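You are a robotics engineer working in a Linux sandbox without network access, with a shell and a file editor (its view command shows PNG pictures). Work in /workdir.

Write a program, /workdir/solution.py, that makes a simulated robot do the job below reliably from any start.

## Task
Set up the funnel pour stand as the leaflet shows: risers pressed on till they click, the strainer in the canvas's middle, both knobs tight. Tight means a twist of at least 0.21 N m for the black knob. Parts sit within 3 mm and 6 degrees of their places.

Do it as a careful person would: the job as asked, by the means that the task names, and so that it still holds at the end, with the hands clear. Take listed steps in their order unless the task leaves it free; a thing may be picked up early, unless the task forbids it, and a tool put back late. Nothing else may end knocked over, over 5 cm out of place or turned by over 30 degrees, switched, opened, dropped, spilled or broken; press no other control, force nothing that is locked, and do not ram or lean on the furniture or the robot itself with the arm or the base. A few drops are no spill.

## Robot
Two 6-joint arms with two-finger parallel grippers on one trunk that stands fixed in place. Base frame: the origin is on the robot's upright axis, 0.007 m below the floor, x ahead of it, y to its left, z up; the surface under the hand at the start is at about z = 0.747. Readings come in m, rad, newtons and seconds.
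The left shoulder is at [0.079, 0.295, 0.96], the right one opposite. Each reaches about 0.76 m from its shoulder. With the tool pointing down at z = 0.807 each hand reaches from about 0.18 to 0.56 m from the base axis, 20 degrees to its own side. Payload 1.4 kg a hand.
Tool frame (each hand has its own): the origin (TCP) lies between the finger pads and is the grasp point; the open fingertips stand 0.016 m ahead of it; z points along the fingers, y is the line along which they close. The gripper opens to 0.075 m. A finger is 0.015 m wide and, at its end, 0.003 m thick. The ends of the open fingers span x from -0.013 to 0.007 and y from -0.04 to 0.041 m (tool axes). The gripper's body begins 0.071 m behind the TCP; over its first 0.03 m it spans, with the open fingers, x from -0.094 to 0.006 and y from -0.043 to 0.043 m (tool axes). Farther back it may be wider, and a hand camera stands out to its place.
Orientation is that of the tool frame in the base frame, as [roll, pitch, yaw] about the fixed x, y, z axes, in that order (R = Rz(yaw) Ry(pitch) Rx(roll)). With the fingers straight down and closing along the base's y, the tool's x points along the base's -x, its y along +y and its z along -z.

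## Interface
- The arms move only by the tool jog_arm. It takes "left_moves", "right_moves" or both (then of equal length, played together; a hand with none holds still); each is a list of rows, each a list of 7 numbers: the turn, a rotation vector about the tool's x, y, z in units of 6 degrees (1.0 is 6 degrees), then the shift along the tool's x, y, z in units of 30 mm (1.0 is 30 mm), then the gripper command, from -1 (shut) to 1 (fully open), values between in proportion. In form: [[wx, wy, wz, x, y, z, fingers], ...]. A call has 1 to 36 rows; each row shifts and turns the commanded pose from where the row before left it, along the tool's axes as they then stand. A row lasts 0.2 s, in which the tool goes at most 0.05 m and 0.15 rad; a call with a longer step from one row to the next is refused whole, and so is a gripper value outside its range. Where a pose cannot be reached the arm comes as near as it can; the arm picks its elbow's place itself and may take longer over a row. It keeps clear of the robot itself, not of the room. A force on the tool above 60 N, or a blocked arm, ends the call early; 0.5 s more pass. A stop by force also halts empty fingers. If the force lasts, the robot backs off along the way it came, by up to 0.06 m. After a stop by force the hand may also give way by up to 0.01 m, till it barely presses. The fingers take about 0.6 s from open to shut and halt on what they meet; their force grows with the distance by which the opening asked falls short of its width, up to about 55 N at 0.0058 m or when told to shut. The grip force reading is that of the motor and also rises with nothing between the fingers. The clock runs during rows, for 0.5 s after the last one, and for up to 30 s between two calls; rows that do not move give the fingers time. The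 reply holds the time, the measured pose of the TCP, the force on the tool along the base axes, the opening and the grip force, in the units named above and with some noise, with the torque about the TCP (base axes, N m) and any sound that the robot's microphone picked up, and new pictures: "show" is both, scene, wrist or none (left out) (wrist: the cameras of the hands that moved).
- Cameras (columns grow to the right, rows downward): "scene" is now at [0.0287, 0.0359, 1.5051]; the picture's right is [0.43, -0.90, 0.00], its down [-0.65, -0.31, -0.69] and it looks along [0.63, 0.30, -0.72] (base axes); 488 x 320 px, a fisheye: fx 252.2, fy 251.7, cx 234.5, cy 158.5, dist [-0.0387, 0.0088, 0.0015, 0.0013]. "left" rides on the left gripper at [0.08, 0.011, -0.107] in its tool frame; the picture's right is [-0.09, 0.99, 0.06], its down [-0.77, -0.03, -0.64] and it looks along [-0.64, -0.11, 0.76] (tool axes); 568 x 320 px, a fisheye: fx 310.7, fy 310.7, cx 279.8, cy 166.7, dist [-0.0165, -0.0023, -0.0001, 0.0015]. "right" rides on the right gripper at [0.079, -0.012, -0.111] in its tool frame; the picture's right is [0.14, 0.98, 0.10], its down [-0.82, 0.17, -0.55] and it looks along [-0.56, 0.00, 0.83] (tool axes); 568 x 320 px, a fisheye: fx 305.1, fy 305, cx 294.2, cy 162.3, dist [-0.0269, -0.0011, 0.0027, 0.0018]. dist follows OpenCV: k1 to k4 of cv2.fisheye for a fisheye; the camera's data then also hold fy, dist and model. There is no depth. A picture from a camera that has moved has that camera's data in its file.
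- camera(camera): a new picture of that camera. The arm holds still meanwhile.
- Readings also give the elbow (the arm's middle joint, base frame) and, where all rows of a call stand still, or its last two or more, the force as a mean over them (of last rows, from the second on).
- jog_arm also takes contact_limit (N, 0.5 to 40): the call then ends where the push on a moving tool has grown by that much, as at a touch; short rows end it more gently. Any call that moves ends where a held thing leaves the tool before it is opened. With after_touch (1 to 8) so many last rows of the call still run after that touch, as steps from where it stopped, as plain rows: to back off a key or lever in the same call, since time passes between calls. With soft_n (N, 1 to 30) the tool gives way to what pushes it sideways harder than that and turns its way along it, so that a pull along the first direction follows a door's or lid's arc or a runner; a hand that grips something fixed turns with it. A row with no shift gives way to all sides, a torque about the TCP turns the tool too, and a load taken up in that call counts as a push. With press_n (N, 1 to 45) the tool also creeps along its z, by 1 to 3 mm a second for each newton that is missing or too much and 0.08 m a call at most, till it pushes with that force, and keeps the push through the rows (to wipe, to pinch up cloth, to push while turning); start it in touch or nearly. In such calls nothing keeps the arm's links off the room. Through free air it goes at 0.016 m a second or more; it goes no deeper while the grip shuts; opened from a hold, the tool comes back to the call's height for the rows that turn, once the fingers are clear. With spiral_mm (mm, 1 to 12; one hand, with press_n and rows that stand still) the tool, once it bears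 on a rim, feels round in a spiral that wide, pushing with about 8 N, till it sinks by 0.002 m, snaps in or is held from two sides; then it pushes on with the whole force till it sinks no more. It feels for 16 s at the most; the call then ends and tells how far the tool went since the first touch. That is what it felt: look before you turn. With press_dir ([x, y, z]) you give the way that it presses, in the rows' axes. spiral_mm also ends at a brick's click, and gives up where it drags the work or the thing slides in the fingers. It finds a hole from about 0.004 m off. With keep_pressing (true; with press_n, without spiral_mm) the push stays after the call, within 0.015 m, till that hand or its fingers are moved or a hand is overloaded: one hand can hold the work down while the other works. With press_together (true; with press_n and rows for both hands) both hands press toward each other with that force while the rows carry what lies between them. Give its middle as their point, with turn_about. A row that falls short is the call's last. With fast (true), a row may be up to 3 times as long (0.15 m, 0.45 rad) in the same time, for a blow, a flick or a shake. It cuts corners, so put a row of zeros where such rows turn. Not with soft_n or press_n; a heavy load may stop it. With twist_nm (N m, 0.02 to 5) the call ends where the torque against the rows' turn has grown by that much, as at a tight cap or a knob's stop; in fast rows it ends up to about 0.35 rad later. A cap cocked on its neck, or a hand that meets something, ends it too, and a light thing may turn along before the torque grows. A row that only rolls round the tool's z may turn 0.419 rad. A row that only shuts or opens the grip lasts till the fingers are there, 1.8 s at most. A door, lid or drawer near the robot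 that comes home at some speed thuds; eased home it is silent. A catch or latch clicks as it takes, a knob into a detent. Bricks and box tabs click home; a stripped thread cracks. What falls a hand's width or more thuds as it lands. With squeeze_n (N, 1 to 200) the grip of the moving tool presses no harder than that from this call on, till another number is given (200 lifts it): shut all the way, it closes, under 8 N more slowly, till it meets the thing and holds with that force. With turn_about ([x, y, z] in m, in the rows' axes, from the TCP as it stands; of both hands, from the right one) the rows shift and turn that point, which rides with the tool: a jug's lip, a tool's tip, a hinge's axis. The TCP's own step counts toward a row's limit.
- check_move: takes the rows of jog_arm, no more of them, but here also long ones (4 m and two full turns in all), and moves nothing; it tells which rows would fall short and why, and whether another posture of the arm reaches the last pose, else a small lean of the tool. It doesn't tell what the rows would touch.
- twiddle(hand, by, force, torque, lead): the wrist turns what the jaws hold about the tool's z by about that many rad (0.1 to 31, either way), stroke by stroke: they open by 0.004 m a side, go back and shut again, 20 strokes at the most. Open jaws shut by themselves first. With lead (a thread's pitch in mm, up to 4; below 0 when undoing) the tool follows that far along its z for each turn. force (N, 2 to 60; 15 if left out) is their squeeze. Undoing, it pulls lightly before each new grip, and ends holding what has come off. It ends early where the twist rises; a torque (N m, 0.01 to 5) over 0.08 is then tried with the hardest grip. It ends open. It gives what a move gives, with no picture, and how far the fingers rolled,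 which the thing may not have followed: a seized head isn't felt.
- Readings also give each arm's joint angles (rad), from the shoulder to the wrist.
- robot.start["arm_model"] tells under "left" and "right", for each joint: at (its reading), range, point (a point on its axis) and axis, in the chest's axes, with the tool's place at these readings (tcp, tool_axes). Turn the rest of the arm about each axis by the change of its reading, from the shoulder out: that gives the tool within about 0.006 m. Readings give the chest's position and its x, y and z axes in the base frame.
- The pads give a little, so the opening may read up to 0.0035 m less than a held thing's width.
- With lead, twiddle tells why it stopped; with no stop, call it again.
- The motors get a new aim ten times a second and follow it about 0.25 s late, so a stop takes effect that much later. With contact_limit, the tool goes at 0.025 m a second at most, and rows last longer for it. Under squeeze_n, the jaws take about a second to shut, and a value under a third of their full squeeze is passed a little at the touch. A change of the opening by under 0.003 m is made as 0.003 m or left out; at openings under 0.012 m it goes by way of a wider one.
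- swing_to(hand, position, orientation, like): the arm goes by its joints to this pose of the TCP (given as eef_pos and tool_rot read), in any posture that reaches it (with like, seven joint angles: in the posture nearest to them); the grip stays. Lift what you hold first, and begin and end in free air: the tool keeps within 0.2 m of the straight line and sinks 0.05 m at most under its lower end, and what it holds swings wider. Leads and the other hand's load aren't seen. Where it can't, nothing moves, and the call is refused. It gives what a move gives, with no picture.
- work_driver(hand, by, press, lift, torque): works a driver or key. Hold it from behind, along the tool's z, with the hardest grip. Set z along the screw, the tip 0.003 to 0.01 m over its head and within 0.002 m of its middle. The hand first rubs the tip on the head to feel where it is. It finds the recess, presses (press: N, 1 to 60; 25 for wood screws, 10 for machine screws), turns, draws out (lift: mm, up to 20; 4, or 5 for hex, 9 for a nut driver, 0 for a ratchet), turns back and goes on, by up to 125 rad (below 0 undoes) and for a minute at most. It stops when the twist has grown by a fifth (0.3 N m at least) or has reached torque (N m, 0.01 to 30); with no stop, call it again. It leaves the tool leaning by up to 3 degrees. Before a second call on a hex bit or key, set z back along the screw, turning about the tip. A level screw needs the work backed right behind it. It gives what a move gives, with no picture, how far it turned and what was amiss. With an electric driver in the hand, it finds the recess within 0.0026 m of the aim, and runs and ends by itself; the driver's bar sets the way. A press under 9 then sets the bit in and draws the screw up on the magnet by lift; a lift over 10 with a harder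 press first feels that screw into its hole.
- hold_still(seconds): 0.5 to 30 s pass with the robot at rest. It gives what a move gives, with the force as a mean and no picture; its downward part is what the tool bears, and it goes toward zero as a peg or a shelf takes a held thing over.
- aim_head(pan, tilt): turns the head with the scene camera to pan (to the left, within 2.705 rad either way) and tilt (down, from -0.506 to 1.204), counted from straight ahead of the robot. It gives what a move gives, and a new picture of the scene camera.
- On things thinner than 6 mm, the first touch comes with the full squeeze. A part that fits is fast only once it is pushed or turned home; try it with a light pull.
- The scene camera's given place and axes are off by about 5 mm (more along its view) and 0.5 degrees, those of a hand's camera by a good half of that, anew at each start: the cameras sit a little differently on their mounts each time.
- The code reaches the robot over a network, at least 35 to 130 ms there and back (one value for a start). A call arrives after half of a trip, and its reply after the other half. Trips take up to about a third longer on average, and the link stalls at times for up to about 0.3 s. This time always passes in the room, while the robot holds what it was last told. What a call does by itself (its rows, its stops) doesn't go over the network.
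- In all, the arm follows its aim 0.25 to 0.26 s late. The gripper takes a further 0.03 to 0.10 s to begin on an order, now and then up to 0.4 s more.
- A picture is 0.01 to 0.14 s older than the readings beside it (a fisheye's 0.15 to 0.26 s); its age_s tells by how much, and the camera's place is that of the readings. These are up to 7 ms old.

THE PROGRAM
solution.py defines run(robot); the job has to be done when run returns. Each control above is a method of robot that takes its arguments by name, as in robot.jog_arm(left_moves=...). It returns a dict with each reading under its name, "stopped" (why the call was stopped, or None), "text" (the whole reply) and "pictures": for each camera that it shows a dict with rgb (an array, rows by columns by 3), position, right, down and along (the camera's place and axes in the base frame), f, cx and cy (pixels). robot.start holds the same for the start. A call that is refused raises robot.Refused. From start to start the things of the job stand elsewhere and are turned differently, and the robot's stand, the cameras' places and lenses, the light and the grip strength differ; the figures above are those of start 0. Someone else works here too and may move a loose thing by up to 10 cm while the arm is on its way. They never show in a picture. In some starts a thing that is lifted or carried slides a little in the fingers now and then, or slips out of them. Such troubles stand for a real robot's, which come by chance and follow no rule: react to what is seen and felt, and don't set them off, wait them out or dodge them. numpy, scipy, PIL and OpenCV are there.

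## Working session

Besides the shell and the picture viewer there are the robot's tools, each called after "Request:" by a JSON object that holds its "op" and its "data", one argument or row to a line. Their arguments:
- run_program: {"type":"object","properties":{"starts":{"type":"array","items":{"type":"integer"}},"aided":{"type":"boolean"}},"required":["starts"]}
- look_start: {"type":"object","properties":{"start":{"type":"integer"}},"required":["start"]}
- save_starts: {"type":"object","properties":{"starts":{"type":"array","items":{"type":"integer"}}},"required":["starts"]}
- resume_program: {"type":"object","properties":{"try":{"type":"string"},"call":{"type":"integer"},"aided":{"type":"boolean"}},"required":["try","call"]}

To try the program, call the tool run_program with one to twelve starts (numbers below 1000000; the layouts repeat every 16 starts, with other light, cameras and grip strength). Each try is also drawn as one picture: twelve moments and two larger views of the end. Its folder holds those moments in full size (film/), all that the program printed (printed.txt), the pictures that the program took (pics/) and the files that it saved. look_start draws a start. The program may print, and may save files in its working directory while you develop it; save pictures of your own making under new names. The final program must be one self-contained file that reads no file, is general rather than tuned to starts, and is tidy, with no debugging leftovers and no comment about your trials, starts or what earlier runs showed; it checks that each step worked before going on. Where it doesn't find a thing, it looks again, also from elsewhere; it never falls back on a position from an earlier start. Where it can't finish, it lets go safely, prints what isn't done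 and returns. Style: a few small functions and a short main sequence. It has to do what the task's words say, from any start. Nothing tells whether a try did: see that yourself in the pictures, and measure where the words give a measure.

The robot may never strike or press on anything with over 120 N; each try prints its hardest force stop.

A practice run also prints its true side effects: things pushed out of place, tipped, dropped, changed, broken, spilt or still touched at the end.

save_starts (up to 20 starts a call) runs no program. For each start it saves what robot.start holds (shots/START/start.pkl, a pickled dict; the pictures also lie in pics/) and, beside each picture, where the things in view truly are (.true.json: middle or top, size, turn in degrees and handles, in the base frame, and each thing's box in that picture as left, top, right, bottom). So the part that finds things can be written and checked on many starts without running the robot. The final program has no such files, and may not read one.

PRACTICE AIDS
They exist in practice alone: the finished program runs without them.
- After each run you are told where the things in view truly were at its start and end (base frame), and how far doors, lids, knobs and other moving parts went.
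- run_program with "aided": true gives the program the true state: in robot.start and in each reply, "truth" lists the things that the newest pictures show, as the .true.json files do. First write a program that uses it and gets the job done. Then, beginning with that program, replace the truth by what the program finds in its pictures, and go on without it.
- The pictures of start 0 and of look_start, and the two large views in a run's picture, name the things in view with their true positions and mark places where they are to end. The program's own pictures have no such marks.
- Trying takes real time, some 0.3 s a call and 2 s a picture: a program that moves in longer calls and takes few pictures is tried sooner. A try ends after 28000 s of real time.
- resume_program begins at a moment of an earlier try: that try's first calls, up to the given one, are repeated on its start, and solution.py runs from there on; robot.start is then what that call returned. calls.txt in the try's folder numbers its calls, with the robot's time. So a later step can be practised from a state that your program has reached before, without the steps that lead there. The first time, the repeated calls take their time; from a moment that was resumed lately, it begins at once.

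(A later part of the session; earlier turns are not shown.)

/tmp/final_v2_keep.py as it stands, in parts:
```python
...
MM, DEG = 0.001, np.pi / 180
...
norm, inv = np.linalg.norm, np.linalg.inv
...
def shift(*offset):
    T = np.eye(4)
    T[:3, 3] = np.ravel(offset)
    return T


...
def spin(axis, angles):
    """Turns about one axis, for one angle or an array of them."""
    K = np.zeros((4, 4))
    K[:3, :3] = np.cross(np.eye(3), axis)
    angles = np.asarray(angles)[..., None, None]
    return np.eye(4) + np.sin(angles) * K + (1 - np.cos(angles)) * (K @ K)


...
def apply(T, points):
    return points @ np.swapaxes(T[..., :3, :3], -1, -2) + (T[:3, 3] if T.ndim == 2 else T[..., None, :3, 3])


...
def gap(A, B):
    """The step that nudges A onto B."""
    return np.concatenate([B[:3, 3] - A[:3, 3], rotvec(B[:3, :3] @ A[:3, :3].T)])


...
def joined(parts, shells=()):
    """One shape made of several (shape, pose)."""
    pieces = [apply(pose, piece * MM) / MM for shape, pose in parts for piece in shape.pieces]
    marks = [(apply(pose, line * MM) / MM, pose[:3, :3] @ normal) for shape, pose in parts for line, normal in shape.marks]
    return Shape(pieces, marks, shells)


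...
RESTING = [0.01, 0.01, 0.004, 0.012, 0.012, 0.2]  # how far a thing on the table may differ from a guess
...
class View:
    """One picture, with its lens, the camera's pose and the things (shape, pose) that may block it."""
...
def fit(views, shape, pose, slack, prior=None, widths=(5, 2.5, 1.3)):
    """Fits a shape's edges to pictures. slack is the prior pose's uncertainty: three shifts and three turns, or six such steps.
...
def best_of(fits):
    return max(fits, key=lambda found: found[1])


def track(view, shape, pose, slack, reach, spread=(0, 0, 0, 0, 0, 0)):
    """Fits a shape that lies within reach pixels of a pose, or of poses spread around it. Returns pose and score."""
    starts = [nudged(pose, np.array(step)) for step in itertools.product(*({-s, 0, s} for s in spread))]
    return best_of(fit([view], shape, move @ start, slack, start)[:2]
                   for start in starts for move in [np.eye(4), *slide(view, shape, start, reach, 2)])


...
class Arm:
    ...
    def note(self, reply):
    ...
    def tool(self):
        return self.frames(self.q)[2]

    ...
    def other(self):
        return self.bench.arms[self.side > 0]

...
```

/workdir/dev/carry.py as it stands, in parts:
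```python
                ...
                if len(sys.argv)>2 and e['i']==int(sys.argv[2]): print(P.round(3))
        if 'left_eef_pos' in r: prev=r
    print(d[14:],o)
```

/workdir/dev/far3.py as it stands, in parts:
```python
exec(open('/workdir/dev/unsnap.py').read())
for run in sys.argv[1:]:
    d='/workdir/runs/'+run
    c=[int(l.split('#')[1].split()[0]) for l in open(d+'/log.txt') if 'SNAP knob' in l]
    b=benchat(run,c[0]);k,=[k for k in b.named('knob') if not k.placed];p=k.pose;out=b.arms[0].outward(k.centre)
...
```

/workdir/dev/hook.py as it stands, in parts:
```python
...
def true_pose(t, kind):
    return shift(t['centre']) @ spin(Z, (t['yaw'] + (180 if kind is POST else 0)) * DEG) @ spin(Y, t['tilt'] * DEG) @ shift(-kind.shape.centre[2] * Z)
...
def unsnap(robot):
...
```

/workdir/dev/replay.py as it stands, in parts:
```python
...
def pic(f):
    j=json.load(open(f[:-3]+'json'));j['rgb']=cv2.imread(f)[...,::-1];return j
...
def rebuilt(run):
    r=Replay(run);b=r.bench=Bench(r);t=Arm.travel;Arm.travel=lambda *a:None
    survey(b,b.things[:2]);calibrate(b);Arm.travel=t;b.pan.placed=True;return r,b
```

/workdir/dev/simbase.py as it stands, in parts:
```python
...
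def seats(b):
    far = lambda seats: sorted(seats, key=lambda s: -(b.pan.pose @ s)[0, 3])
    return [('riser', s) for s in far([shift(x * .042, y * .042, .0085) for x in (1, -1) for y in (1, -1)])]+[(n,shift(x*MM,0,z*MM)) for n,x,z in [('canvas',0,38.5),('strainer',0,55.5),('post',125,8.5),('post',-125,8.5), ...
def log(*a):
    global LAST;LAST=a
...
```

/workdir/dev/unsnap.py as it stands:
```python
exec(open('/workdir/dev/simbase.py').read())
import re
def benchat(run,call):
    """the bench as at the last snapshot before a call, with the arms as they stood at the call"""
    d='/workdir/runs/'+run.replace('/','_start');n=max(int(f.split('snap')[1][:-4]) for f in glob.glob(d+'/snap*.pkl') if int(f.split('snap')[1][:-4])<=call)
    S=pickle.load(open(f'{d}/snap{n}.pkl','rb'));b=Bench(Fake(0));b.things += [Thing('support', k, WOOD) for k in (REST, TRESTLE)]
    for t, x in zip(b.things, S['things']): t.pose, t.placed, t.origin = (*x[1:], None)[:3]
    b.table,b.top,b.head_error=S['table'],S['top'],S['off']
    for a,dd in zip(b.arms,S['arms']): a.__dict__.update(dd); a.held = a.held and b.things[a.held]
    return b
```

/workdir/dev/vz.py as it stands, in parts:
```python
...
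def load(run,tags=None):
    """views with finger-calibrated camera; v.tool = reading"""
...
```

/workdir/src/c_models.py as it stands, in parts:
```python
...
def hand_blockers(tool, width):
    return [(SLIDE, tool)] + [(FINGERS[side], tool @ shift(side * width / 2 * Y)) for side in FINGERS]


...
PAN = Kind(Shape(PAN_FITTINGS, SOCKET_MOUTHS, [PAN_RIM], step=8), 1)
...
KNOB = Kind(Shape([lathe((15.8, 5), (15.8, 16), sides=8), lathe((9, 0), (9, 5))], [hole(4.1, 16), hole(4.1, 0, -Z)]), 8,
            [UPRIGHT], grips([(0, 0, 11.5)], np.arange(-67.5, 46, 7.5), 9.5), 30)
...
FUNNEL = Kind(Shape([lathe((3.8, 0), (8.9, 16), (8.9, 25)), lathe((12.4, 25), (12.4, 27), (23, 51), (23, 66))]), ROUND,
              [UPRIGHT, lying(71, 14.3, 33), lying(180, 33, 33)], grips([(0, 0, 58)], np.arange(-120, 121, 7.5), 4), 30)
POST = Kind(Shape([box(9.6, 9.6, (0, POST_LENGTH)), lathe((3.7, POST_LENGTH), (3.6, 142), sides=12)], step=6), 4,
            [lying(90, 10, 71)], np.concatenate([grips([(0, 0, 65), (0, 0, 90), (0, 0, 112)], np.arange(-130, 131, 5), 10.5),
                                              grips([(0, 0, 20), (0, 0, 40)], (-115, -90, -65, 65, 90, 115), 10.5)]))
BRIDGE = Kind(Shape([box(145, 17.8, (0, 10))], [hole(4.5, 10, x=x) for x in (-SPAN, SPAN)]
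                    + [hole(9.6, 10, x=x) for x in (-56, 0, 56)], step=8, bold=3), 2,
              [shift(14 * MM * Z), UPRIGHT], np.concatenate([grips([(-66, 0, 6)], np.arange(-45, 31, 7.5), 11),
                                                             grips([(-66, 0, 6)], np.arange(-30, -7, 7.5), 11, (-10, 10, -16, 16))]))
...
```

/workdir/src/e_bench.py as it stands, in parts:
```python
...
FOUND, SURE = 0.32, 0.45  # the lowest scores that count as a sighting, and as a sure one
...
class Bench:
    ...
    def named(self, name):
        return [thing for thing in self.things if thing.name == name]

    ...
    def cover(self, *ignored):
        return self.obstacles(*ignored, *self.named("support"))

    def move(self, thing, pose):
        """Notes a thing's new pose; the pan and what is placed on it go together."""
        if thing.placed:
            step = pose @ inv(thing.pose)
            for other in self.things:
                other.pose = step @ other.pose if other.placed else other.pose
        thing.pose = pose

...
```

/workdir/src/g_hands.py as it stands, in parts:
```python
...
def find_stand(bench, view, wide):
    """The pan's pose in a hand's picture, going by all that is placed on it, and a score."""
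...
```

```bash
cd /workdir && cat dev/hook.py; cat dev/data.py | head -30; grep -n "def outline" -A24 solution.py; grep -n "def shows" -A14 solution.py; grep -n "^def nudged" -A6 solution.py; grep -n "^def gap" -A6 solution.py; grep -n "def trim" -A24 solution.py; grep -n "def relax" -A6 solution.py; sed -n 1376,1400p solution.py
```

```text
# ---- development hooks
import pickle, time, traceback
np.set_printoptions(precision=2, suppress=True, linewidth=220)
np.set_printoptions(precision=1)
LOG, LINES, STATE, ROOM = [], [], {}, {}
def log(*a):
    open('log.txt', 'a').write("%6.1f #%d " % (STATE.get('clock', 0), STATE.get('calls', 0)) + " ".join("%.3f" % x if isinstance(x, float) else str(x) for x in a) + "\n")
class Spy:
    def __init__(s, robot): s.r = robot; s.start = robot.start; s.Refused = robot.Refused; s.see(robot.start)
    def see(s, r):
        STATE['clock'] = r.get('clock', STATE.get('clock', 0))
        if r.get('truth'):
            STATE['truth'] = r['truth']
            for t in r['truth']:
                if t['name'] == 'drip pan': STATE['P'] = true_pose(t, PAN)
    def __getattr__(s, n):
        def call(**k):
            STATE['calls'] = STATE.get('calls', 0) + 1
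            if STATE['calls'] > STATE.get('cap', 1e9) or STATE['clock'] > STATE.get('until', 1e9): raise TimeoutError('cap')
            if LOG and 'things' in LOG[-1]: LOG[-1]['after'] = [(t.name, t.pose) for t in STATE['bench'].things]
            r = getattr(s.r, n)(**k); s.see(r)
            if LOG: pickle.dump(LOG.pop(), open('log.pkl', 'ab'))
            LOG.append(dict(n=n, k=k, r=r, i=STATE['calls']))
            if 'clock' in r:
                extra = [l for l in r['text'].split('\n') if not l.startswith(('clock', 'left_', 'right_', 'chest', 'head', 'left joints', 'right joints'))]
                extra = [l for l in extra if not ('so far' in l and l in LINES)]; LINES.extend(l for l in extra if 'so far' in l)
                if extra: log('   >', n, ' | '.join(extra))
            return r
        return call
_look = Arm.look
def look(self, *hints):
    v = _look(self, *hints); b = STATE['bench'] = self.bench
    LOG[-1].update(pose=v.pose, tool=self.tool, width=self.width, q=self.q, aim=self.aim, mount=self.mount, table=b.table, things=[(t.name, t.pose) for t in b.things], tag=STATE.get('tag'), held=self.held and self.held.name, hold=self.hold)
    return v
Arm.look = look
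def true_pose(t, kind):
    return shift(t['centre']) @ spin(Z, (t['yaw'] + (180 if kind is POST else 0)) * DEG) @ spin(Y, t['tilt'] * DEG) @ shift(-kind.shape.centre[2] * Z)
KINDS = {'drip pan': PAN, 'primed canvas': CANVAS, 'pink strainer': STRAINER, 'square post': POST, 'oak bridge': BRIDGE, 'purple funnel': FUNNEL, 'white funnel': FUNNEL, 'teal funnel': FUNNEL, 'yellow riser': RISER, 'black knob': KNOB, 'funnel stand': STAND}
def wrap(main):
    def run(robot):
        try: main(Spy(robot))
        except Exception: print(traceback.format_exc().split('\n')[-2][:100]); log(' / '.join(l.strip()[20:] for l in traceback.format_exc().split('\n') if 'File' in l), traceback.format_exc().split('\n')[-2])
        finally:
            import resource
            log('cpu', int(time.process_time()), 'MB', resource.getrusage(0).ru_maxrss // 1000); pickle.dump(LOG.pop(), open('log.pkl', 'ab'))
    return run
PANS = [(.50,.19),(.45,-.01),(.59,.04),(.42,.065),(.54,-.02),(.45,.05),(.50,.25),(.56,-.06),(.54,-.10),(.56,.03),(.56,.045),(.40,.11),(.555,-.07),(.45,.03),(.46,.03),(.47,.08)]
YAWS = [-89,-84,88,-91,83,-83,-73,-79,-88,-74,-77,-87,-90,90,76,-97]
def layout(P):
    return int(np.argmin(norm(np.array(PANS) - P[:2, 3], axis=1) * 300 + abs(np.array(YAWS) - np.arctan2(P[1, 0], P[0, 0]) / DEG)))
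def truly(thing):
    c = [true_pose(t, thing.kind) for t in STATE.get('truth', []) if thing.name in t['name']]
    return min(c, key=lambda T: norm(T[:3, 3] - thing.pose[:3, 3])) if c else None
def rel(thing):
    T = truly(thing)
    if T is None or 'P' not in STATE: return ''
    T = inv(STATE['P']) @ T
    b = STATE['bench']; c = thing.kind.shape.centre; B = inv(b.pan.pose) @ (b.holder.tool @ b.holder.hold if b.holder and b.holder.held is thing else thing.pose)
    return 'TRUE %s tilt %.0f yaw %.0f ERR %s' % ((apply(T, c) - c).round(4) * 1000, angle(T[:3, 2], Z) / DEG, np.arctan2(T[1, 0], T[0, 0]) / DEG, (apply(B, c) - apply(T, c)).round(4) * 1000)
def snap(bench, tag):
    K = bench.loose_knob
    S = dict(loose=K and (bench.arms.index(K[0]), bench.things.index(K[1]), *K[2:], K[1].wound, K[1].twists), things=[(t.name, t.pose, t.placed, t.origin) for t in bench.things], table=bench.table, top=bench.top, P=STATE.get('P'), off=bench.head_error,
             arms=[dict({k: getattr(a, k) for k in ('error', 'aim', 'opening', 'hold', 'mount')}, held=a.held and bench.things.index(a.held)) for a in bench.arms])
    pickle.dump(S, open('snap%d.pkl' % (STATE['calls']), 'wb')); log('SNAP', tag)
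def unsnap(robot):
    _, STATE['calls'], S = min(SNAPS, key=lambda s: abs(s[0] - robot.start['clock'])); S = pickle.loads(S)
    robot.start['pictures'] = {h: robot.camera(camera=h)['pictures'][h] for h in ('left', 'right')}
    STATE['bench'] = bench = Bench(robot); bench.things += [Thing('support', k, WOOD) for k in (REST, TRESTLE)]
    for t, x in zip(bench.things, S['things']): t.pose, t.placed, t.origin = (*x[1:], None)[:3]
    bench.table, bench.top, STATE['P'], bench.head_error = S['table'], S['top'], S['P'], S['off']
    for a, d in zip(bench.arms, S['arms']):
        a.__dict__.update(d); a.held = a.held and bench.things[a.held]; a.note(robot.start)
    if S.get('loose'):
        a, t, *K, turns, twists = S['loose']; t = bench.things[t]; t.wound, t.twists = turns, twists; bench.loose_knob = (bench.arms[a], t, *K)
    return bench
__name__='x'
exec(open('/workdir/dev/reach.py').read())
import time,sys
np.set_printoptions(precision=2,suppress=True,linewidth=220)
KINDS = {'drip pan': PAN, 'primed canvas': CANVAS, 'pink strainer': STRAINER, 'square post': POST, 'oak bridge': BRIDGE, 'purple funnel': FUNNEL, 'white funnel': FUNNEL, 'teal funnel': FUNNEL, 'yellow riser': RISER, 'black knob': KNOB, 'funnel stand': STAND}
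def scenes():
    C=pickle.load(open('/workdir/dev/scenes.pkl','rb')) if os.path.exists('/workdir/dev/scenes.pkl') else {}
    n=len(C)
    for f in sorted(glob.glob('/workdir/runs/*/log.pkl')):
        run=f.split('/')[-2]
        if 13<=int(run[:3])<50 and run not in C:
            C[run]=[(e['r']['pictures']['scene'],e['r'].get('truth')) for e in pickle.load(open(f,'rb'))[:8] if e['n']=='aim_head' and e['i']<9]
    if len(C)>n: pickle.dump(C,open('/workdir/dev/scenes.pkl','wb'))
    return {int(k.split('start')[1]):v for k,v in C.items() if v}
159:    def outline(self, eye):
160-        """Indices of the edge samples that show from a place."""
161-        index = self.facing(eye)
162-        return index[~self.hides(self.points[index], eye)]
163-
164-
165-def hidden(obstacles, points, eye):
166-    """Which points the obstacles (shape, pose) hide from a place."""
167-    out = np.zeros(len(points), bool)
168-    for shape, pose in obstacles:
169-        back = inv(pose)
170-        out[~out] = shape.hides(apply(back, points[~out]), apply(back, eye), 1.0 * MM)
171-    return out
172-
173-
174-def distance(obstacles, points, reach):
175-    """How far points lie from the nearest obstacle, up to reach."""
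176-    room = np.full(points.shape[:-1], reach)
177-    x, y, z = np.ascontiguousarray(np.moveaxis(points, -1, 0))
178-    for shape, pose in obstacles:
179-        centre, half = apply(pose, shape.centre), abs(pose[:3, :3]) @ shape.half
180-        near = (abs(x - centre[0]) - half[0] < room) & (abs(y - centre[1]) - half[1] < room) & (z - centre[2] - half[2] < room)
181-        room[near] = np.minimum(room[near], shape.distance(apply(inv(pose), points[near])))
182-    return room
183-
--
261:    def outline(self, shape, pose):
262-        """The shape's visible edge samples: own points, pixels, normals in the picture and lengths."""
263-        index = shape.outline(apply(inv(pose), self.pose[:3, 3]))
264-        index = index[self.shows(apply(pose, shape.points[index]))]
265-        points, half = shape.points[index], shape.tangents[index] / 2
266-        a, uv, b = self.project(apply(pose, np.array([points - half, points, points + half])))
267-        return points, uv, unit(b - a) @ [[0, 1], [-1, 0]], np.minimum(norm(b - a, axis=1), 6)
268-
269-    def edginess(self, pixels, normals):
270-        """Edginess across each sample's normal, at pixels given as samples by places."""
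271-        return edginess(*(self.sample(g, pixels) for g in self.gradients), *normals.T.astype(np.float32)[..., None, None])
272-
273-
274-class Edges:
275-    """The edges that a picture offers near a shape's outline, and how a pose agrees with them."""
276-
277-    def __init__(self, view, shape, pose, reach):
278-        self.view = view
279-        self.points, self.uv, self.normals, self.length = view.outline(shape, pose)
280-        steps = np.arange(-reach - 1, reach + 2)
281-        e = np.zeros((0, len(steps)))
282-        if len(self.uv):
283-            e = view.edginess(self.uv[:, None] + self.normals[:, None] * steps[:, None], self.normals)
284-        before, here, after = e[:, :-2], e[:, 1:-1], e[:, 2:]
285-        self.strength = np.where((here >= before) & (here > after), np.maximum(here - 0.12, 0), 0)
255:    def shows(self, points):
256-        uv = self.project(points)
257-        clear = ((uv > 3) & (uv < self.size - 4)).all(axis=1) & (norm((uv - self.centre) / self.focal, axis=1) < 0.98)
258-        clear[clear] = ~hidden(self.blockers + self.others, points[clear], self.pose[:3, 3])
259-        return clear
260-
261-    def outline(self, shape, pose):
262-        """The shape's visible edge samples: own points, pixels, normals in the picture and lengths."""
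263-        index = shape.outline(apply(inv(pose), self.pose[:3, 3]))
264-        index = index[self.shows(apply(pose, shape.points[index]))]
265-        points, half = shape.points[index], shape.tangents[index] / 2
266-        a, uv, b = self.project(apply(pose, np.array([points - half, points, points + half])))
267-        return points, uv, unit(b - a) @ [[0, 1], [-1, 0]], np.minimum(norm(b - a, axis=1), 6)
268-
269-    def edginess(self, pixels, normals):
63:def nudged(T, step):
64-    """T shifted by step[:3] and turned about its own origin by step[3:], both in the outer axes."""
65-    out = turn(step[3:]) @ T
66-    out[:3, 3] = T[:3, 3] + step[:3]
67-    return out
68-
69-
70:def gap(A, B):
71-    """The step that nudges A onto B."""
72-    return np.concatenate([B[:3, 3] - A[:3, 3], rotvec(B[:3, :3] @ A[:3, :3].T)])
73-
74-
75-def nearest(poses, T):
76-    return poses[norm(poses - T, axis=(1, 2)).argmin()]
783:    def trim(self, tool, near=NEAR):
784-        """A small move. The big joints go in jerks, so the wrist stands in for them where it can. Tells whether the tool was there already."""
785-        point = apply(self.hold, self.held.kind.foot) if self.held else 0.01 * Z
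786-        tool = self.eased(tool, apply(tool, point)) if self.held else tool
787-        miss, slope = gap(self.tool @ shift(point), tool @ shift(point)) / near, self.levers(self.q, point) / near
788-        if abs(miss).max() < 1:
789-            return True
790-        for used in (0, 0, 0), (0, 1, 0), (0, 1, 1), (1, 0, 0), (1, 1, 0):
791-            weighted = slope * np.r_[used, 1, 1, 1][:, None] * [3, 3, 1, 1, 1, 1]
792-            step = np.linalg.lstsq(weighted.T, miss * [3, 3, 1, 1, 1, 1], rcond=1e-4)[0]
793-            if abs(miss - step @ slope).max() < 0.9 and abs(step).max() < 0.08:
794-                self.follow([self.q + step], 0.02)
795-                break
796-        else:
797-            self.move(tool)
798-        return False
799-
800-    def settle(self, tool, near=NEAR):
801-        return any(self.trim(tool, near) for _ in range(9))
802-
803-    def touch(self, tool, below, up=Z):
804-        """Lowers the tool toward a pose, and so far below it, till it bears on something. Returns its height over the pose."""
805-        heights = [np.inf] * 8
806-        for _ in range(40):
807-            heights.append(self.tool[2, 3] - tool[2, 3])
714:    def relax(self):
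715-        """Puts the commanded pose where the tool is."""
716-        with suppress(self.robot.Refused):
717-            aim, turned = self.motors, Rotation.from_matrix(self.reading[:3, :3]).as_euler("xyz")
718-            self.note(self.robot.swing_to(hand=self.name, position=self.reading[:3, 3].tolist(), orientation=turned.tolist(),
719-                                          like=np.insert(self.q, 2, 0).tolist()))
720-            self.aim = aim

def sight(arm, wide=False):
    """Finds how the held part stands to the stand. One camera leaves the depth open, so both hands' lines of sight are crossed.

    Tells whether the other hand saw the part."""
    def cross_in(view, pan, part, doubt):
        place, eye = apply(inv(pan), np.array([apply(part, kind.foot), view.pose[:3, 3]]))
        places.append(place)
        weights.append(inv(np.eye(3) + 50 * np.outer(unit(place - eye), unit(place - eye)) + pan[:3, :3].T @ doubt @ pan[:3, :3]))
        foot = np.linalg.solve(sum(weights), sum(w @ p for w, p in zip(weights, places)))
        bench.move(bench.pan, shift(apply(arm.tool @ arm.hold, kind.foot)) @ bearing @ shift(-foot))

    bench, kind, axes, places, weights = arm.bench, arm.held.kind, arm.tool[:3, :3], [], []
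    view = arm.other.look()
    pan, found = find_stand(bench, view, wide)
    part, score = find_held(arm, view, kind.swivel)
    if score < FOUND < found:
        swung = find_held(arm, view, 5 * kind.swivel)
        part, score = swung if swung[1] > SURE else (part, score)
    if min(found, score) > FOUND:
        arm.hold = swivelled(arm.hold, rotvec(heading(pan) @ inv(pan) @ part @ inv(arm.held.pose)) @ axes[:, 1])
        bearing = heading(arm.tool @ arm.hold @ inv(part) @ pan)
        cross_in(view, pan, part, 0 * axes)
    crossed, slip = bool(places), gap(arm.hold, inv(arm.tool) @ part) * [1, 0, 1, 0, 0, 0]
    view = arm.look(nudged(arm.hold, slip)) if crossed and norm(slip) > 0.01 else arm.look()
```

```bash
cd /workdir && cat > dev/swaydata.py <<'E'
exec(open('/workdir/dev/unsnap.py').read())
OUT=[]
for d in sorted(glob.glob('/workdir/runs/07[256]_start*')):
    if not os.path.exists(d+'/log.pkl'): continue
    txt=open(d+'/log.txt').read()
    sw={int(c):float(s) for c,s in re.findall(r'#(\d+) sway \S+ \S+ (\S+)',txt)}
    done=[int(c) for c in re.findall(r'#(\d+) DONE \S+ funnel',txt)]
    if not sw: continue
    run=d.split('/')[-1].replace('_start','/')
    f=open(d+'/log.pkl','rb');last=None
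    while True:
        try: e=pickle.load(f)
        except EOFError: break
        if 'left_eef_pos' in e['r']: last={k:v for k,v in e['r'].items() if k!='pictures'}
        if (e['i'] in sw or e['i'] in done) and 'pose' in e:
            OUT.append(dict(run=run,call=e['i'],old=sw.get(e['i']),e=e,last=last))
    print(run,len(OUT),flush=True)
pickle.dump(OUT,open('/tmp/sway.pkl','wb'))
E
time python3 dev/swaydata.py | tail -40
```

```text
072/124 6
072/125 16
072/126 26
072/127 32
072/128 43
072/129 50
072/130 58
072/131 64
072/132 71
072/133 86
072/134 94
072/135 100
075/148 109
075/149 116
075/150 126
075/151 137
075/152 148
075/153 150
075/154 160
075/156 168
075/157 182
075/158 188
075/162 200
076/163 208
076/164 215
076/165 226
076/166 234
076/167 248
076/168 257
076/169 264
076/170 274
076/183 280
076/185 289
076/186 295
real	0m7.032s
user	0m4.035s
sys	0m2.776s
```

```bash
cd /workdir && cat > dev/swayeval.py <<'E'
exec(open('/workdir/dev/unsnap.py').read())
D=pickle.load(open('/tmp/sway.pkl','rb'))
def setup(x):
    b=benchat(x['run'],x['call']-1);e=x['e']
    for a in b.arms: a.held=None;a.note(x['last'])
    for t,(n,p) in zip(b.things,e['things']): t.pose=p
    name=e['k']['camera'];a=b.arms[name=='left'];v=View(e['r']['pictures'][name]);v.pose=e['pose']
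    v.blockers=hand_blockers(e['tool'],e['width'])+a.other.body
    T={}
    for t in e['r']['truth']: T.setdefault(t['name'],[]).append(t)
    if 'drip pan' not in T or 'oak bridge' not in T: return None
    P=true_pose(T['drip pan'][0],PAN)
    parts=T['oak bridge']+(T['black knob'] if len(T.get('black knob',[]))==2 else [])
    true=np.mean([apply(inv(P),np.array(t['centre']))[:2] for t in parts],axis=0)/MM
    return b,v,true
def old(b,view):
    bridge,=b.named('bridge')
    view.others = b.cover(b.pan)
    pan, found = track(view, PAN.shape, b.pan.pose, RESTING, 12)
    view.others, upright = b.cover(bridge), pan @ inv(b.pan.pose) @ bridge.pose
    pose, score = track(view, BRIDGE.shape, upright, [0.004, 0.004, 0.0003, 0.001, 0.001, 0.004], 12)
    return gap(upright, pose)[:3] @ pan[:3, 1]/MM,found,score
def new(b,view,slack=RESTING,side=0.01):
    parts=[t for t in b.placed if t.kind in (POST,BRIDGE,KNOB,FUNNEL)]
    view.others = b.cover(b.pan)
    pan, found = track(view, PAN.shape, b.pan.pose, slack, 12)
    view.others=b.cover(*parts)
    shape=joined([(t.kind.detail,inv(b.pan.pose)@t.pose) for t in parts])
    S=(np.kron(np.eye(2),pan[:3,:3])*[3e-4,3e-4,3e-4,0.03,side,0.004]).T
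    pose,score=best_of(fit([view],shape,pan@spin(X,l),S,pan,widths=(3,2,1.3))[:2] for l in (-0.02,0,0.02))
    return apply(inv(pan)@pose,0.14*Z)[1]/MM,found,score
if sys.argv[1:]==['go']:
    R=[]
    for x in D:
        s=setup(x)
        if s is None: continue
        b,v,true=s
        if x['old'] is None:
            pan,f=find_stand(b,v,True);b.move(b.pan,pan)
        eye=apply(inv(b.pan.pose),v.pose[:3,3])
        R.append((x['run'],x['call'],x['old'] is None,eye,true,old(b,v),new(b,v),new(b,v,[.01,.01,.004,.004,.004,.2]),new(b,v,[.01,.01,.004,.03,.03,.2])))
    pickle.dump(R,open('/tmp/swayR.pkl','wb'))
    for free in 0,1:
        Q=[r for r in R if r[2]==free]
        print('free',free,len(Q),'true',np.mean([r[4] for r in Q],0),np.std([r[4] for r in Q],0),np.abs([r[4] for r in Q]).max(0))
        for k in range(5,9):
            e=np.array([r[k][0]-r[4][1] for r in Q]);print('  ',k,'mean %.2f sd %.2f p90 %.2f max %.2f'%(e.mean(),e.std(),np.percentile(abs(e),90),abs(e).max()),'low',sum(min(r[k][1:])<FOUND for r in Q))
E
time python3 dev/swayeval.py go
```

```text
free 0 195 true [-0.09  0.41] [0.36 1.11] [0.99 3.98]
   5 mean -0.04 sd 1.53 p90 2.64 max 5.08 low 2
   6 mean -0.13 sd 1.42 p90 2.52 max 4.21 low 6
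   7 mean 0.05 sd 1.57 p90 2.85 max 4.31 low 5
   8 mean -0.70 sd 2.10 p90 3.42 max 8.17 low 7
free 1 100 true [-0.13  0.24] [0.39 0.68] [0.73 2.  ]
   5 mean 0.04 sd 1.04 p90 1.56 max 3.56 low 0
   6 mean 0.09 sd 0.97 p90 1.55 max 3.02 low 0
   7 mean 0.05 sd 0.98 p90 1.43 max 3.58 low 0
   8 mean 0.42 sd 1.62 p90 3.00 max 5.51 low 0
real	6m2.169s
user	6m0.062s
sys	0m0.542s
```

```bash
cd /workdir && cat > /tmp/a.py <<'E'
import pickle,numpy as np
R=pickle.load(open('/tmp/swayR.pkl','rb'))
cur=None;line=''
for r in R:
    if r[0]!=cur: print(line);line=r[0]+' ';cur=r[0]
    line+=('=> %.1f(%.1f) | ' if r[2] else '%.1f(%.1f) ')%(r[4][1],r[5][0])
print(line)
for free in 0,1:
    Q=[r for r in R if r[2]==free]
    eye=np.array([r[3] for r in Q]);az=np.degrees(np.arctan2(abs(eye[:,1]),abs(eye[:,0])));el=np.degrees(np.arctan2(eye[:,2],np.hypot(*eye[:,:2].T)))
    for k in 5,6:
        e=np.array([r[k][0]-r[4][1] for r in Q])
        for lo,hi in (0,20),(20,40),(40,60),(60,90):
            m=(az>=lo)&(az<hi)
            if m.sum(): print(free,k,'az',lo,hi,m.sum(),'rms %.2f'%np.sqrt((e[m]**2).mean()),'toward eye %.2f'%(e[m]*np.sign(eye[m,1])).mean(),'el %.0f'%el[m].mean(),'dist %.2f'%np.linalg.norm(eye[m],axis=1).mean())
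E
python3 /tmp/a.py
```

```text
072/124 2.0(0.4) => 1.3(0.8) | 2.3(0.5) => 1.7(0.4) | 2.3(-0.4) => 2.0(-0.1) | 
072/125 -0.3(-0.9) => 0.0(0.6) | 0.0(-4.1) 0.0(-3.5) 1.0(-2.9) 2.0(-2.0) => 1.0(0.5) | -0.7(-1.7) 0.0(-0.7) => 0.0(0.6) | 
072/126 -0.8(-1.4) 0.2(-0.4) => -0.1(0.7) | -0.1(1.2) -0.8(0.4) => -0.2(1.2) | -1.8(-2.2) -0.8(-1.1) 0.2(1.0) => -0.1(0.8) | 
072/127 1.7(0.6) => 0.7(0.5) | 0.7(-0.4) => 0.4(0.3) | 0.4(0.6) => 0.0(-2.3) | 
072/128 0.7(1.1) 0.3(0.6) => 0.3(1.7) | -0.3(-1.3) -0.3(-1.2) -0.3(-0.9) -0.3(-0.9) => -0.3(-0.7) | 2.7(2.1) 0.3(0.0) => -0.3(0.8) | 
072/129 1.4(1.1) 0.1(-0.7) => 0.1(0.3) | 0.1(0.5) => 0.1(0.3) | 0.4(0.0) => 0.4(0.5) | 
072/130 -1.3(-0.7) => -1.3(1.7) | -2.0(-2.3) -1.0(-1.1) -0.3(-0.6) => 0.3(1.4) | -1.7(-0.3) => -0.7(0.4) | 
072/131 -0.0(0.0) => -0.7(-1.0) | 0.3(-0.9) => -0.7(0.1) | -0.3(-0.5) => -0.7(0.6) | 
072/132 -0.3(-0.8) => 0.0(0.7) | -0.3(-0.6) => 0.0(0.6) | -0.3(-1.1) 0.0(-0.8) => 0.0(2.0) | 
072/133 0.3(1.6) 0.3(1.3) 0.0(1.5) 0.0(1.1) => 0.3(-0.2) | 1.4(2.3) 0.3(1.9) 0.4(1.7) 0.3(1.2) => 0.4(1.1) | 1.4(3.0) 0.4(2.3) -0.3(1.6) -0.7(1.5) => 0.4(0.2) | 
072/134 2.2(0.2) => 1.2(-0.4) | 2.2(0.7) => 1.9(-0.5) | 1.9(1.2) 0.9(1.3) 0.8(-0.1) => 0.8(-0.4) | 
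072/135 1.9(1.0) => -0.2(-0.2) | 0.5(0.4) => -0.2(-0.3) | 0.8(0.3) => -0.2(0.2) | 
075/148 -0.6(-0.6) => 0.7(0.9) | -0.3(-3.1) 0.7(-1.9) 1.7(-1.0) => 0.7(-0.5) | 0.4(-1.2) 0.7(-0.8) => 0.7(-0.7) | 
075/149 2.4(1.1) 1.4(0.4) => 0.4(1.2) | 0.4(-0.8) => 0.0(-0.6) | 2.1(-0.8) => 0.4(-0.3) | 
075/150 3.2(3.8) 1.2(2.0) 0.1(1.3) -0.6(0.8) => -0.3(0.3) | 1.5(2.2) -0.3(-0.0) => -0.3(0.3) | 0.5(0.5) => 0.5(0.2) | 
075/151 0.7(1.0) 0.7(0.9) => -0.3(1.0) | 1.4(1.7) 0.1(0.4) => -0.3(0.7) | 1.4(3.0) -0.3(1.8) 0.1(1.9) -1.2(0.7) => -0.3(-1.0) | 
075/152 1.7(1.0) 1.0(-0.0) => 1.0(1.0) | 1.7(1.1) 0.7(0.4) => 0.7(0.7) | 0.7(2.3) 0.0(1.7) -0.3(1.1) -0.3(0.9) => -0.3(0.3) | 
075/153 -0.1(-0.2) => -0.2(1.4) | 
075/154 -0.4(-1.4) 1.1(-0.2) => 0.7(1.9) | 2.1(3.3) 0.7(2.0) -0.4(0.7) => -0.4(-0.6) | 0.3(1.9) -0.4(0.9) => -0.4(-0.2) | 
075/156 0.7(-0.5) => 0.7(1.0) | 3.0(1.5) 1.7(0.4) => 1.3(-0.3) | 2.3(2.6) 1.3(0.6) => 1.3(-0.1) | 
075/157 0.0(-2.4) 0.3(-2.0) 1.0(-1.5) 2.0(-1.1) => 1.0(0.4) | -0.7(-3.3) 1.0(-2.1) 1.0(-1.9) 1.0(-1.6) => 1.0(1.2) | 0.0(-2.7) 0.3(-1.8) 1.0(-0.9) => 1.0(0.5) | 
075/158 -0.1(0.4) => -0.1(0.7) | -0.1(-0.5) => -0.1(0.9) | -1.7(-0.0) => 0.2(-0.2) | 
075/162 -3.0(-3.2) -2.3(-2.6) -0.6(-0.8) => -0.6(-0.1) | -4.0(-4.0) -3.0(-3.0) -2.0(-2.0) -0.6(-0.4) => 0.0(0.3) | -1.0(-1.7) 0.0(-0.7) => -0.6(0.0) | 
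076/163 1.3(1.0) => 1.3(0.4) | 1.3(2.1) 0.3(1.0) -0.7(0.2) => -0.7(-0.4) | 1.3(-0.0) => 1.3(-2.2) | 
076/164 0.3(-1.0) 0.3(-0.9) => 0.3(1.1) | -0.4(-0.0) => 0.3(-0.4) | -0.1(0.3) => 0.3(0.0) | 
076/165 0.0(0.9) => 0.0(1.8) | 0.4(1.5) -0.3(1.2) -0.3(1.0) => -0.3(-0.0) | 0.7(1.7) 0.0(2.9) -0.6(2.1) -1.9(1.0) => -1.9(-1.1) | 
076/166 1.7(1.0) => 1.7(0.2) | 1.7(2.1) 0.7(1.2) 0.7(1.0) => 0.7(-0.4) | 1.7(0.8) => 1.1(1.5) | 
076/167 2.4(2.6) 0.7(1.4) 0.7(1.2) 0.7(1.0) => 0.7(1.4) | 1.8(3.2) 0.7(1.6) -0.3(0.8) => 0.7(0.8) | 1.4(6.5) 0.7(5.7) -0.3(4.4) -1.0(4.1) => 0.7(-0.1) | 
076/168 2.0(2.4) 1.0(1.3) 0.7(1.0) 0.7(1.0) => 0.7(1.1) | 2.0(0.8) => 0.7(-0.3) | 2.0(1.4) => 0.3(-0.5) | 
076/169 0.8(0.0) => -0.1(0.9) | 0.8(0.9) => -0.1(0.1) | 0.8(1.5) -0.3(0.1) => -0.3(0.2) | 
076/170 1.7(1.8) 0.7(0.5) => 0.7(1.3) | 2.7(3.4) 0.7(1.2) 0.7(1.2) -0.3(0.2) => 0.7(-0.8) | 1.7(-0.1) => 0.7(-0.4) | 
076/183 0.4(0.2) => 0.4(0.1) | 0.4(0.6) => 0.4(0.5) | 0.4(0.1) => 0.4(0.1) | 
076/185 0.2(0.3) => -0.1(1.2) | 0.8(1.8) -0.1(1.3) -0.1(1.3) -0.1(1.1) => -0.1(-1.5) | -0.1(0.4) => -0.1(-0.1) | 
076/186 1.0(0.0) => -0.6(0.1) | 0.1(0.0) => -0.6(1.0) | 0.1(-0.7) => -0.6(-0.5) | 
0 5 az 0 20 90 rms 1.65 toward eye -0.32 el 55 dist 0.45
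0 5 az 20 40 62 rms 1.45 toward eye -0.68 el 53 dist 0.46
0 5 az 40 60 40 rms 1.37 toward eye -0.70 el 52 dist 0.48
0 5 az 60 90 3 rms 1.06 toward eye 0.72 el 51 dist 0.46
0 6 az 0 20 90 rms 1.40 toward eye -0.23 el 55 dist 0.45
0 6 az 20 40 62 rms 1.44 toward eye -0.77 el 53 dist 0.46
0 6 az 40 60 40 rms 1.48 toward eye -0.92 el 52 dist 0.48
0 6 az 60 90 3 rms 0.79 toward eye 0.19 el 51 dist 0.46
1 5 az 0 20 17 rms 1.15 toward eye 0.46 el 73 dist 0.41
1 5 az 20 40 13 rms 1.36 toward eye -0.39 el 72 dist 0.42
1 5 az 40 60 27 rms 1.02 toward eye 0.16 el 74 dist 0.41
1 5 az 60 90 43 rms 0.88 toward eye 0.18 el 75 dist 0.41
1 6 az 0 20 17 rms 1.08 toward eye 0.39 el 73 dist 0.41
1 6 az 20 40 13 rms 1.19 toward eye -0.43 el 72 dist 0.42
1 6 az 40 60 27 rms 0.94 toward eye -0.07 el 74 dist 0.41
1 6 az 60 90 43 rms 0.87 toward eye -0.02 el 75 dist 0.41
```

```bash
cd /workdir && cat > dev/swaydata2.py <<'E'
exec(open('/workdir/dev/swayeval.py').read())
OUT=[]
for d in sorted(glob.glob('/workdir/runs/07[256]_start*')):
    if not os.path.exists(d+'/log.pkl'): continue
    txt=open(d+'/log.txt').read()
    sw={int(c):float(s) for c,s in re.findall(r'#(\d+) sway \S+ \S+ (\S+)',txt)}
    if not sw: continue
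    run=d.split('/')[-1].replace('_start','/')
    f=open(d+'/log.pkl','rb');last=None
    while True:
        try: e=pickle.load(f)
        except EOFError: break
        if 'left_eef_pos' in e['r']: last={k:v for k,v in e['r'].items() if k!='pictures'}
        if e['i']+2 in sw and e.get('held'):
            OUT.append(dict(run=run,call=e['i'],old=sw.get(e['i']+2),e=e,last=last))
pickle.dump(OUT,open('/tmp/sway2.pkl','wb'));R=[]
for x in OUT:
    s=setup(x)
    if s is None: continue
    b,v,true=s
    R.append((x['run'],x['call'],x['old'],x['e']['held'],true,old(b,v),new(b,v)))
pickle.dump(R,open('/tmp/swayR2.pkl','wb'))
for n in 'pur','whi','tea':
  Q=[r for r in R if r[3].startswith(n)]
  for k in 5,6:
    e=np.array([r[k][0]-r[4][1] for r in Q]);print(n,len(Q),k,'mean %.2f sd %.2f p90 %.2f max %.2f'%(e.mean(),e.std(),np.percentile(abs(e),90),abs(e).max()),'low',sum(min(r[k][1:])<FOUND for r in Q))
E
cat > /tmp/b.py <<'E'
exec(open('/workdir/dev/replay.py').read())
exec(open('/workdir/dev/swayeval.py').read().split('\n',2)[2])
import shutil
for s in 208,:
    r,b=rebuilt('081/%d'%s)
    b.pan.pose=shift(.502,.193,b.pan.pose[2,3])@spin(Z,-89*DEG)
    for n,seat in seats(b):
        t=[t for t in b.named(n) if not t.placed][0]
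        if 'funnel' in n: seat[2,3]=.115
        t.pose=b.pan.pose@seat;t.placed=True
    F=[b.named(n+' funnel')[0] for n in ('purple','white','teal')];FS=[inv(b.pan.pose)@t.pose for t in F]
    for c in sorted(r.M):
        if c<1490 or 'scene' in r.M[c]: continue
        r.pose(c);a=b.arms['left' in r.M[c]]
        for t,S,c0 in zip(F,FS,(1505,1580,1635)): t.placed=c>c0;t.pose=b.pan.pose@S if t.placed else None
        if c in (1528,1594,1651): a.other.q=a.other.parked
        if c not in (1512,1513,1515,1520,1528,1583,1584,1586,1594,1640,1641,1643,1651): continue
        b.arms[1].width=.075 if c in (1528,1594,1651) else .045
        v=View(pic(r.M[c]));v.pose=a.tool@a.mount;v.blockers=hand_blockers(a.tool,a.width)+a.other.body
        pan,f=find_stand(b,v,True);b.move(b.pan,pan)
        print(c,a.name,'%.2f'%f,np.array(old(b,v)),np.array(new(b,v)))
E
ls shots | tr '\n' ' '; time python3 dev/swaydata2.py
```

```text
0 1 10 11 12 13 138 14 15 16 17 18 19 2 20 21 22 23 24 25 26 27 28 29 3 30 31 34 39 4 42 5 500021 500022 500023 500024 500025 500026 500027 500028 500029 500030 500031 500032 500033 500034 500035 500036 500037 500038 500039 500040 55 6 7 7001 7002 7003 7004 7005 7006 7007 7008 7009 7010 7011 7012 7013 7014 7015 7016 7017 7018 7019 7020 8 9 pur 34 5 mean -1.09 sd 2.49 p90 3.70 max 9.57 low 2
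pur 34 6 mean -1.01 sd 2.09 p90 3.31 max 6.40 low 3
whi 33 5 mean -1.10 sd 2.30 p90 5.17 max 5.95 low 2
whi 33 6 mean -0.80 sd 2.01 p90 3.61 max 6.33 low 5
tea 33 5 mean -0.37 sd 1.78 p90 3.05 max 5.09 low 2
tea 33 6 mean -0.16 sd 1.57 p90 2.23 max 4.41 low 4
real	0m32.396s
user	0m28.897s
sys	0m3.125s
```

Request:
{"op": "save_starts", "data": {
  "starts": [208]
}}

```text
shots/208: start.pkl, pics/000_scene.true.json, pics/000_right.true.json, pics/000_left.true.json
```

```bash
cd /workdir && time python3 /tmp/b.py; grep -n "^def pick" -B42 -A26 src/g_hands.py
```

```text
1512 right 0.50 [1.61 0.47 0.55] [1.62 0.47 0.49]
1513 left 0.60 [-1.51  0.67  0.52] [-1.31  0.67  0.56]
1515 right 0.53 [1.88 0.47 0.55] [1.9  0.47 0.54]
1520 right 0.53 [0.95 0.47 0.55] [0.92 0.47 0.54]
1528 left 0.54 [1.53 0.5  0.55] [1.61 0.5  0.52]
1583 right 0.49 [-0.02  0.54  0.44] [0.31 0.54 0.43]
1584 left 0.54 [-1.08  0.57  0.52] [-0.85  0.57  0.52]
1586 right 0.53 [0.16 0.55 0.56] [0.39 0.55 0.49]
1594 left 0.54 [1.37 0.53 0.52] [1.69 0.53 0.51]
1640 right 0.43 [1.2 0.4 0.5] [0.5  0.4  0.36]
1641 left 0.57 [0.39 0.6  0.54] [0.48 0.6  0.5 ]
1643 right 0.51 [0.67 0.43 0.53] [-0.38  0.43  0.49]
1651 left 0.55 [0.06 0.53 0.55] [0.49 0.53 0.5 ]
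1-
2-
3-# ---------------------------------------------------------------- taking, carrying and letting go
4-
5-TOO_LOW, TOO_WIDE = 8 * MM, 15 * MM  # a part that sinks so far below its seat, or so far beside it, has missed it
6-STANDING = [0.01, 0.01, 0.004, 0.008, 0.008, 0.03]  # how far the stand may differ from where it was last seen
7-
8-
9-def refit(arm, thing, reach):
10-    def behind_cover(sink):
11-        view.others = [(shape, shift(-sink * Z) @ pose) for shape, pose in arm.bench.cover(thing)]
12-        return track(view, thing.kind.shape, thing.pose, RESTING, reach)
13-
14-    view = arm.look()
15-    pose, score = behind_cover(0)
16-    if score < FOUND:  # what stands in front may hide less than it is thought to
17-        pose, score = best_of([(pose, score), behind_cover(0.016)])
18-    log("refit", thing.name, score, gap(thing.pose, pose) * 1000)
19-    if score < FOUND - 0.025 * min(arm.bench.setbacks + (reach < 20), 3):
20-        raise Trouble("the %s isn't where it was seen" % thing.name)
21-    thing.pose = stud_first(view, thing, pose)
22-    if thing.pose is not pose:
23-        raise Trouble("the post lies the other way round")
24-    return view
25-
26-
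27-def feel_table(arm, thing, approach, view):
28-    """Touches the table beside a thing, and moves the thing's pose along the line of sight onto that level."""
29-    shape = thing.kind.shape
30-    arm.touch(thing.pose @ approach, 0.02)
31-    rise = finger_outline(arm.opening).bottom(arm.tool) - shape.bottom(thing.pose)
32-    log("table", rise * 1000, (finger_outline(arm.opening).bottom(arm.tool) - arm.bench.table) * 1000)
33-    sight = view.pose[:3, 3] - thing.centre
34-    thing.pose = fit([view], shape, shift(rise * sight / sight[2]) @ thing.pose, np.multiply(RESTING, [1, 1, 0.1, 0.5, 0.5, 1]))[0]
35-
36-
37:def pick(arm, thing, grip, grasp):
38-    """Closes in on a thing by sight, grips it and lifts it."""
39-    kind, bottom = thing.kind, thing.kind.shape.bottom(thing.pose)
40-    thing.pose, thing.perched = nearest(thing.pose @ kind.turns, grasp @ inv(grip)), False
41-    approach, arm.opening = inv(thing.pose) @ grasp, min(kind.width(grip) + kind.spare, OPEN)
42-    arm.bench.use(arm).travel(arm.joints(grasp @ shift(-BACK * Z)), thing)
43-    for reach, steps in (40, (0.034, 0.028)), (12, (0.018, 0.01)):
44-        view = refit(arm, thing, reach)
45-        for back in steps:
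46-            arm.move(thing.pose @ approach @ shift(-back * Z))
47-    if finger_outline(arm.opening).bottom(grasp) - 7 * MM < bottom < arm.bench.table + 0.01 and grasp[2, 0] > -0.65 and kind is not BRIDGE:
48-        feel_table(arm, thing, approach, view)
49-    arm.settle(thing.pose @ approach)
50-    miss = gap(UPRIGHT, inv(arm.tool) @ thing.pose @ approach)
51-    log("at grasp", miss * 1000)
52-    if norm(miss[:3]) > 0.016:
53-        raise Trouble("the hand doesn't get to the %s" % thing.name)
54-    arm.grip(0, kind.squeeze)
55-    log("gripped", kind.width(grip), arm.width)
56-    if not (0.01 if thing.badly_held else kind.width(grip) - 0.007) < arm.width < kind.width(grip) + kind.spare - 0.009:
57-        raise Trouble("the fingers missed the %s" % thing.name)
58-    arm.held, arm.hold = thing, nudged(UPRIGHT, miss * [1, 0, 1, 0, 1, 0]) @ inv(grip)
59-    thing.origin = arm.tool @ arm.hold
60-    arm.move(shift(LIFT * Z) @ thing.pose @ approach)
61-
62-
63-def rake(bench, thing):
real	0m39.579s
user	0m43.964s
sys	0m0.399s
```

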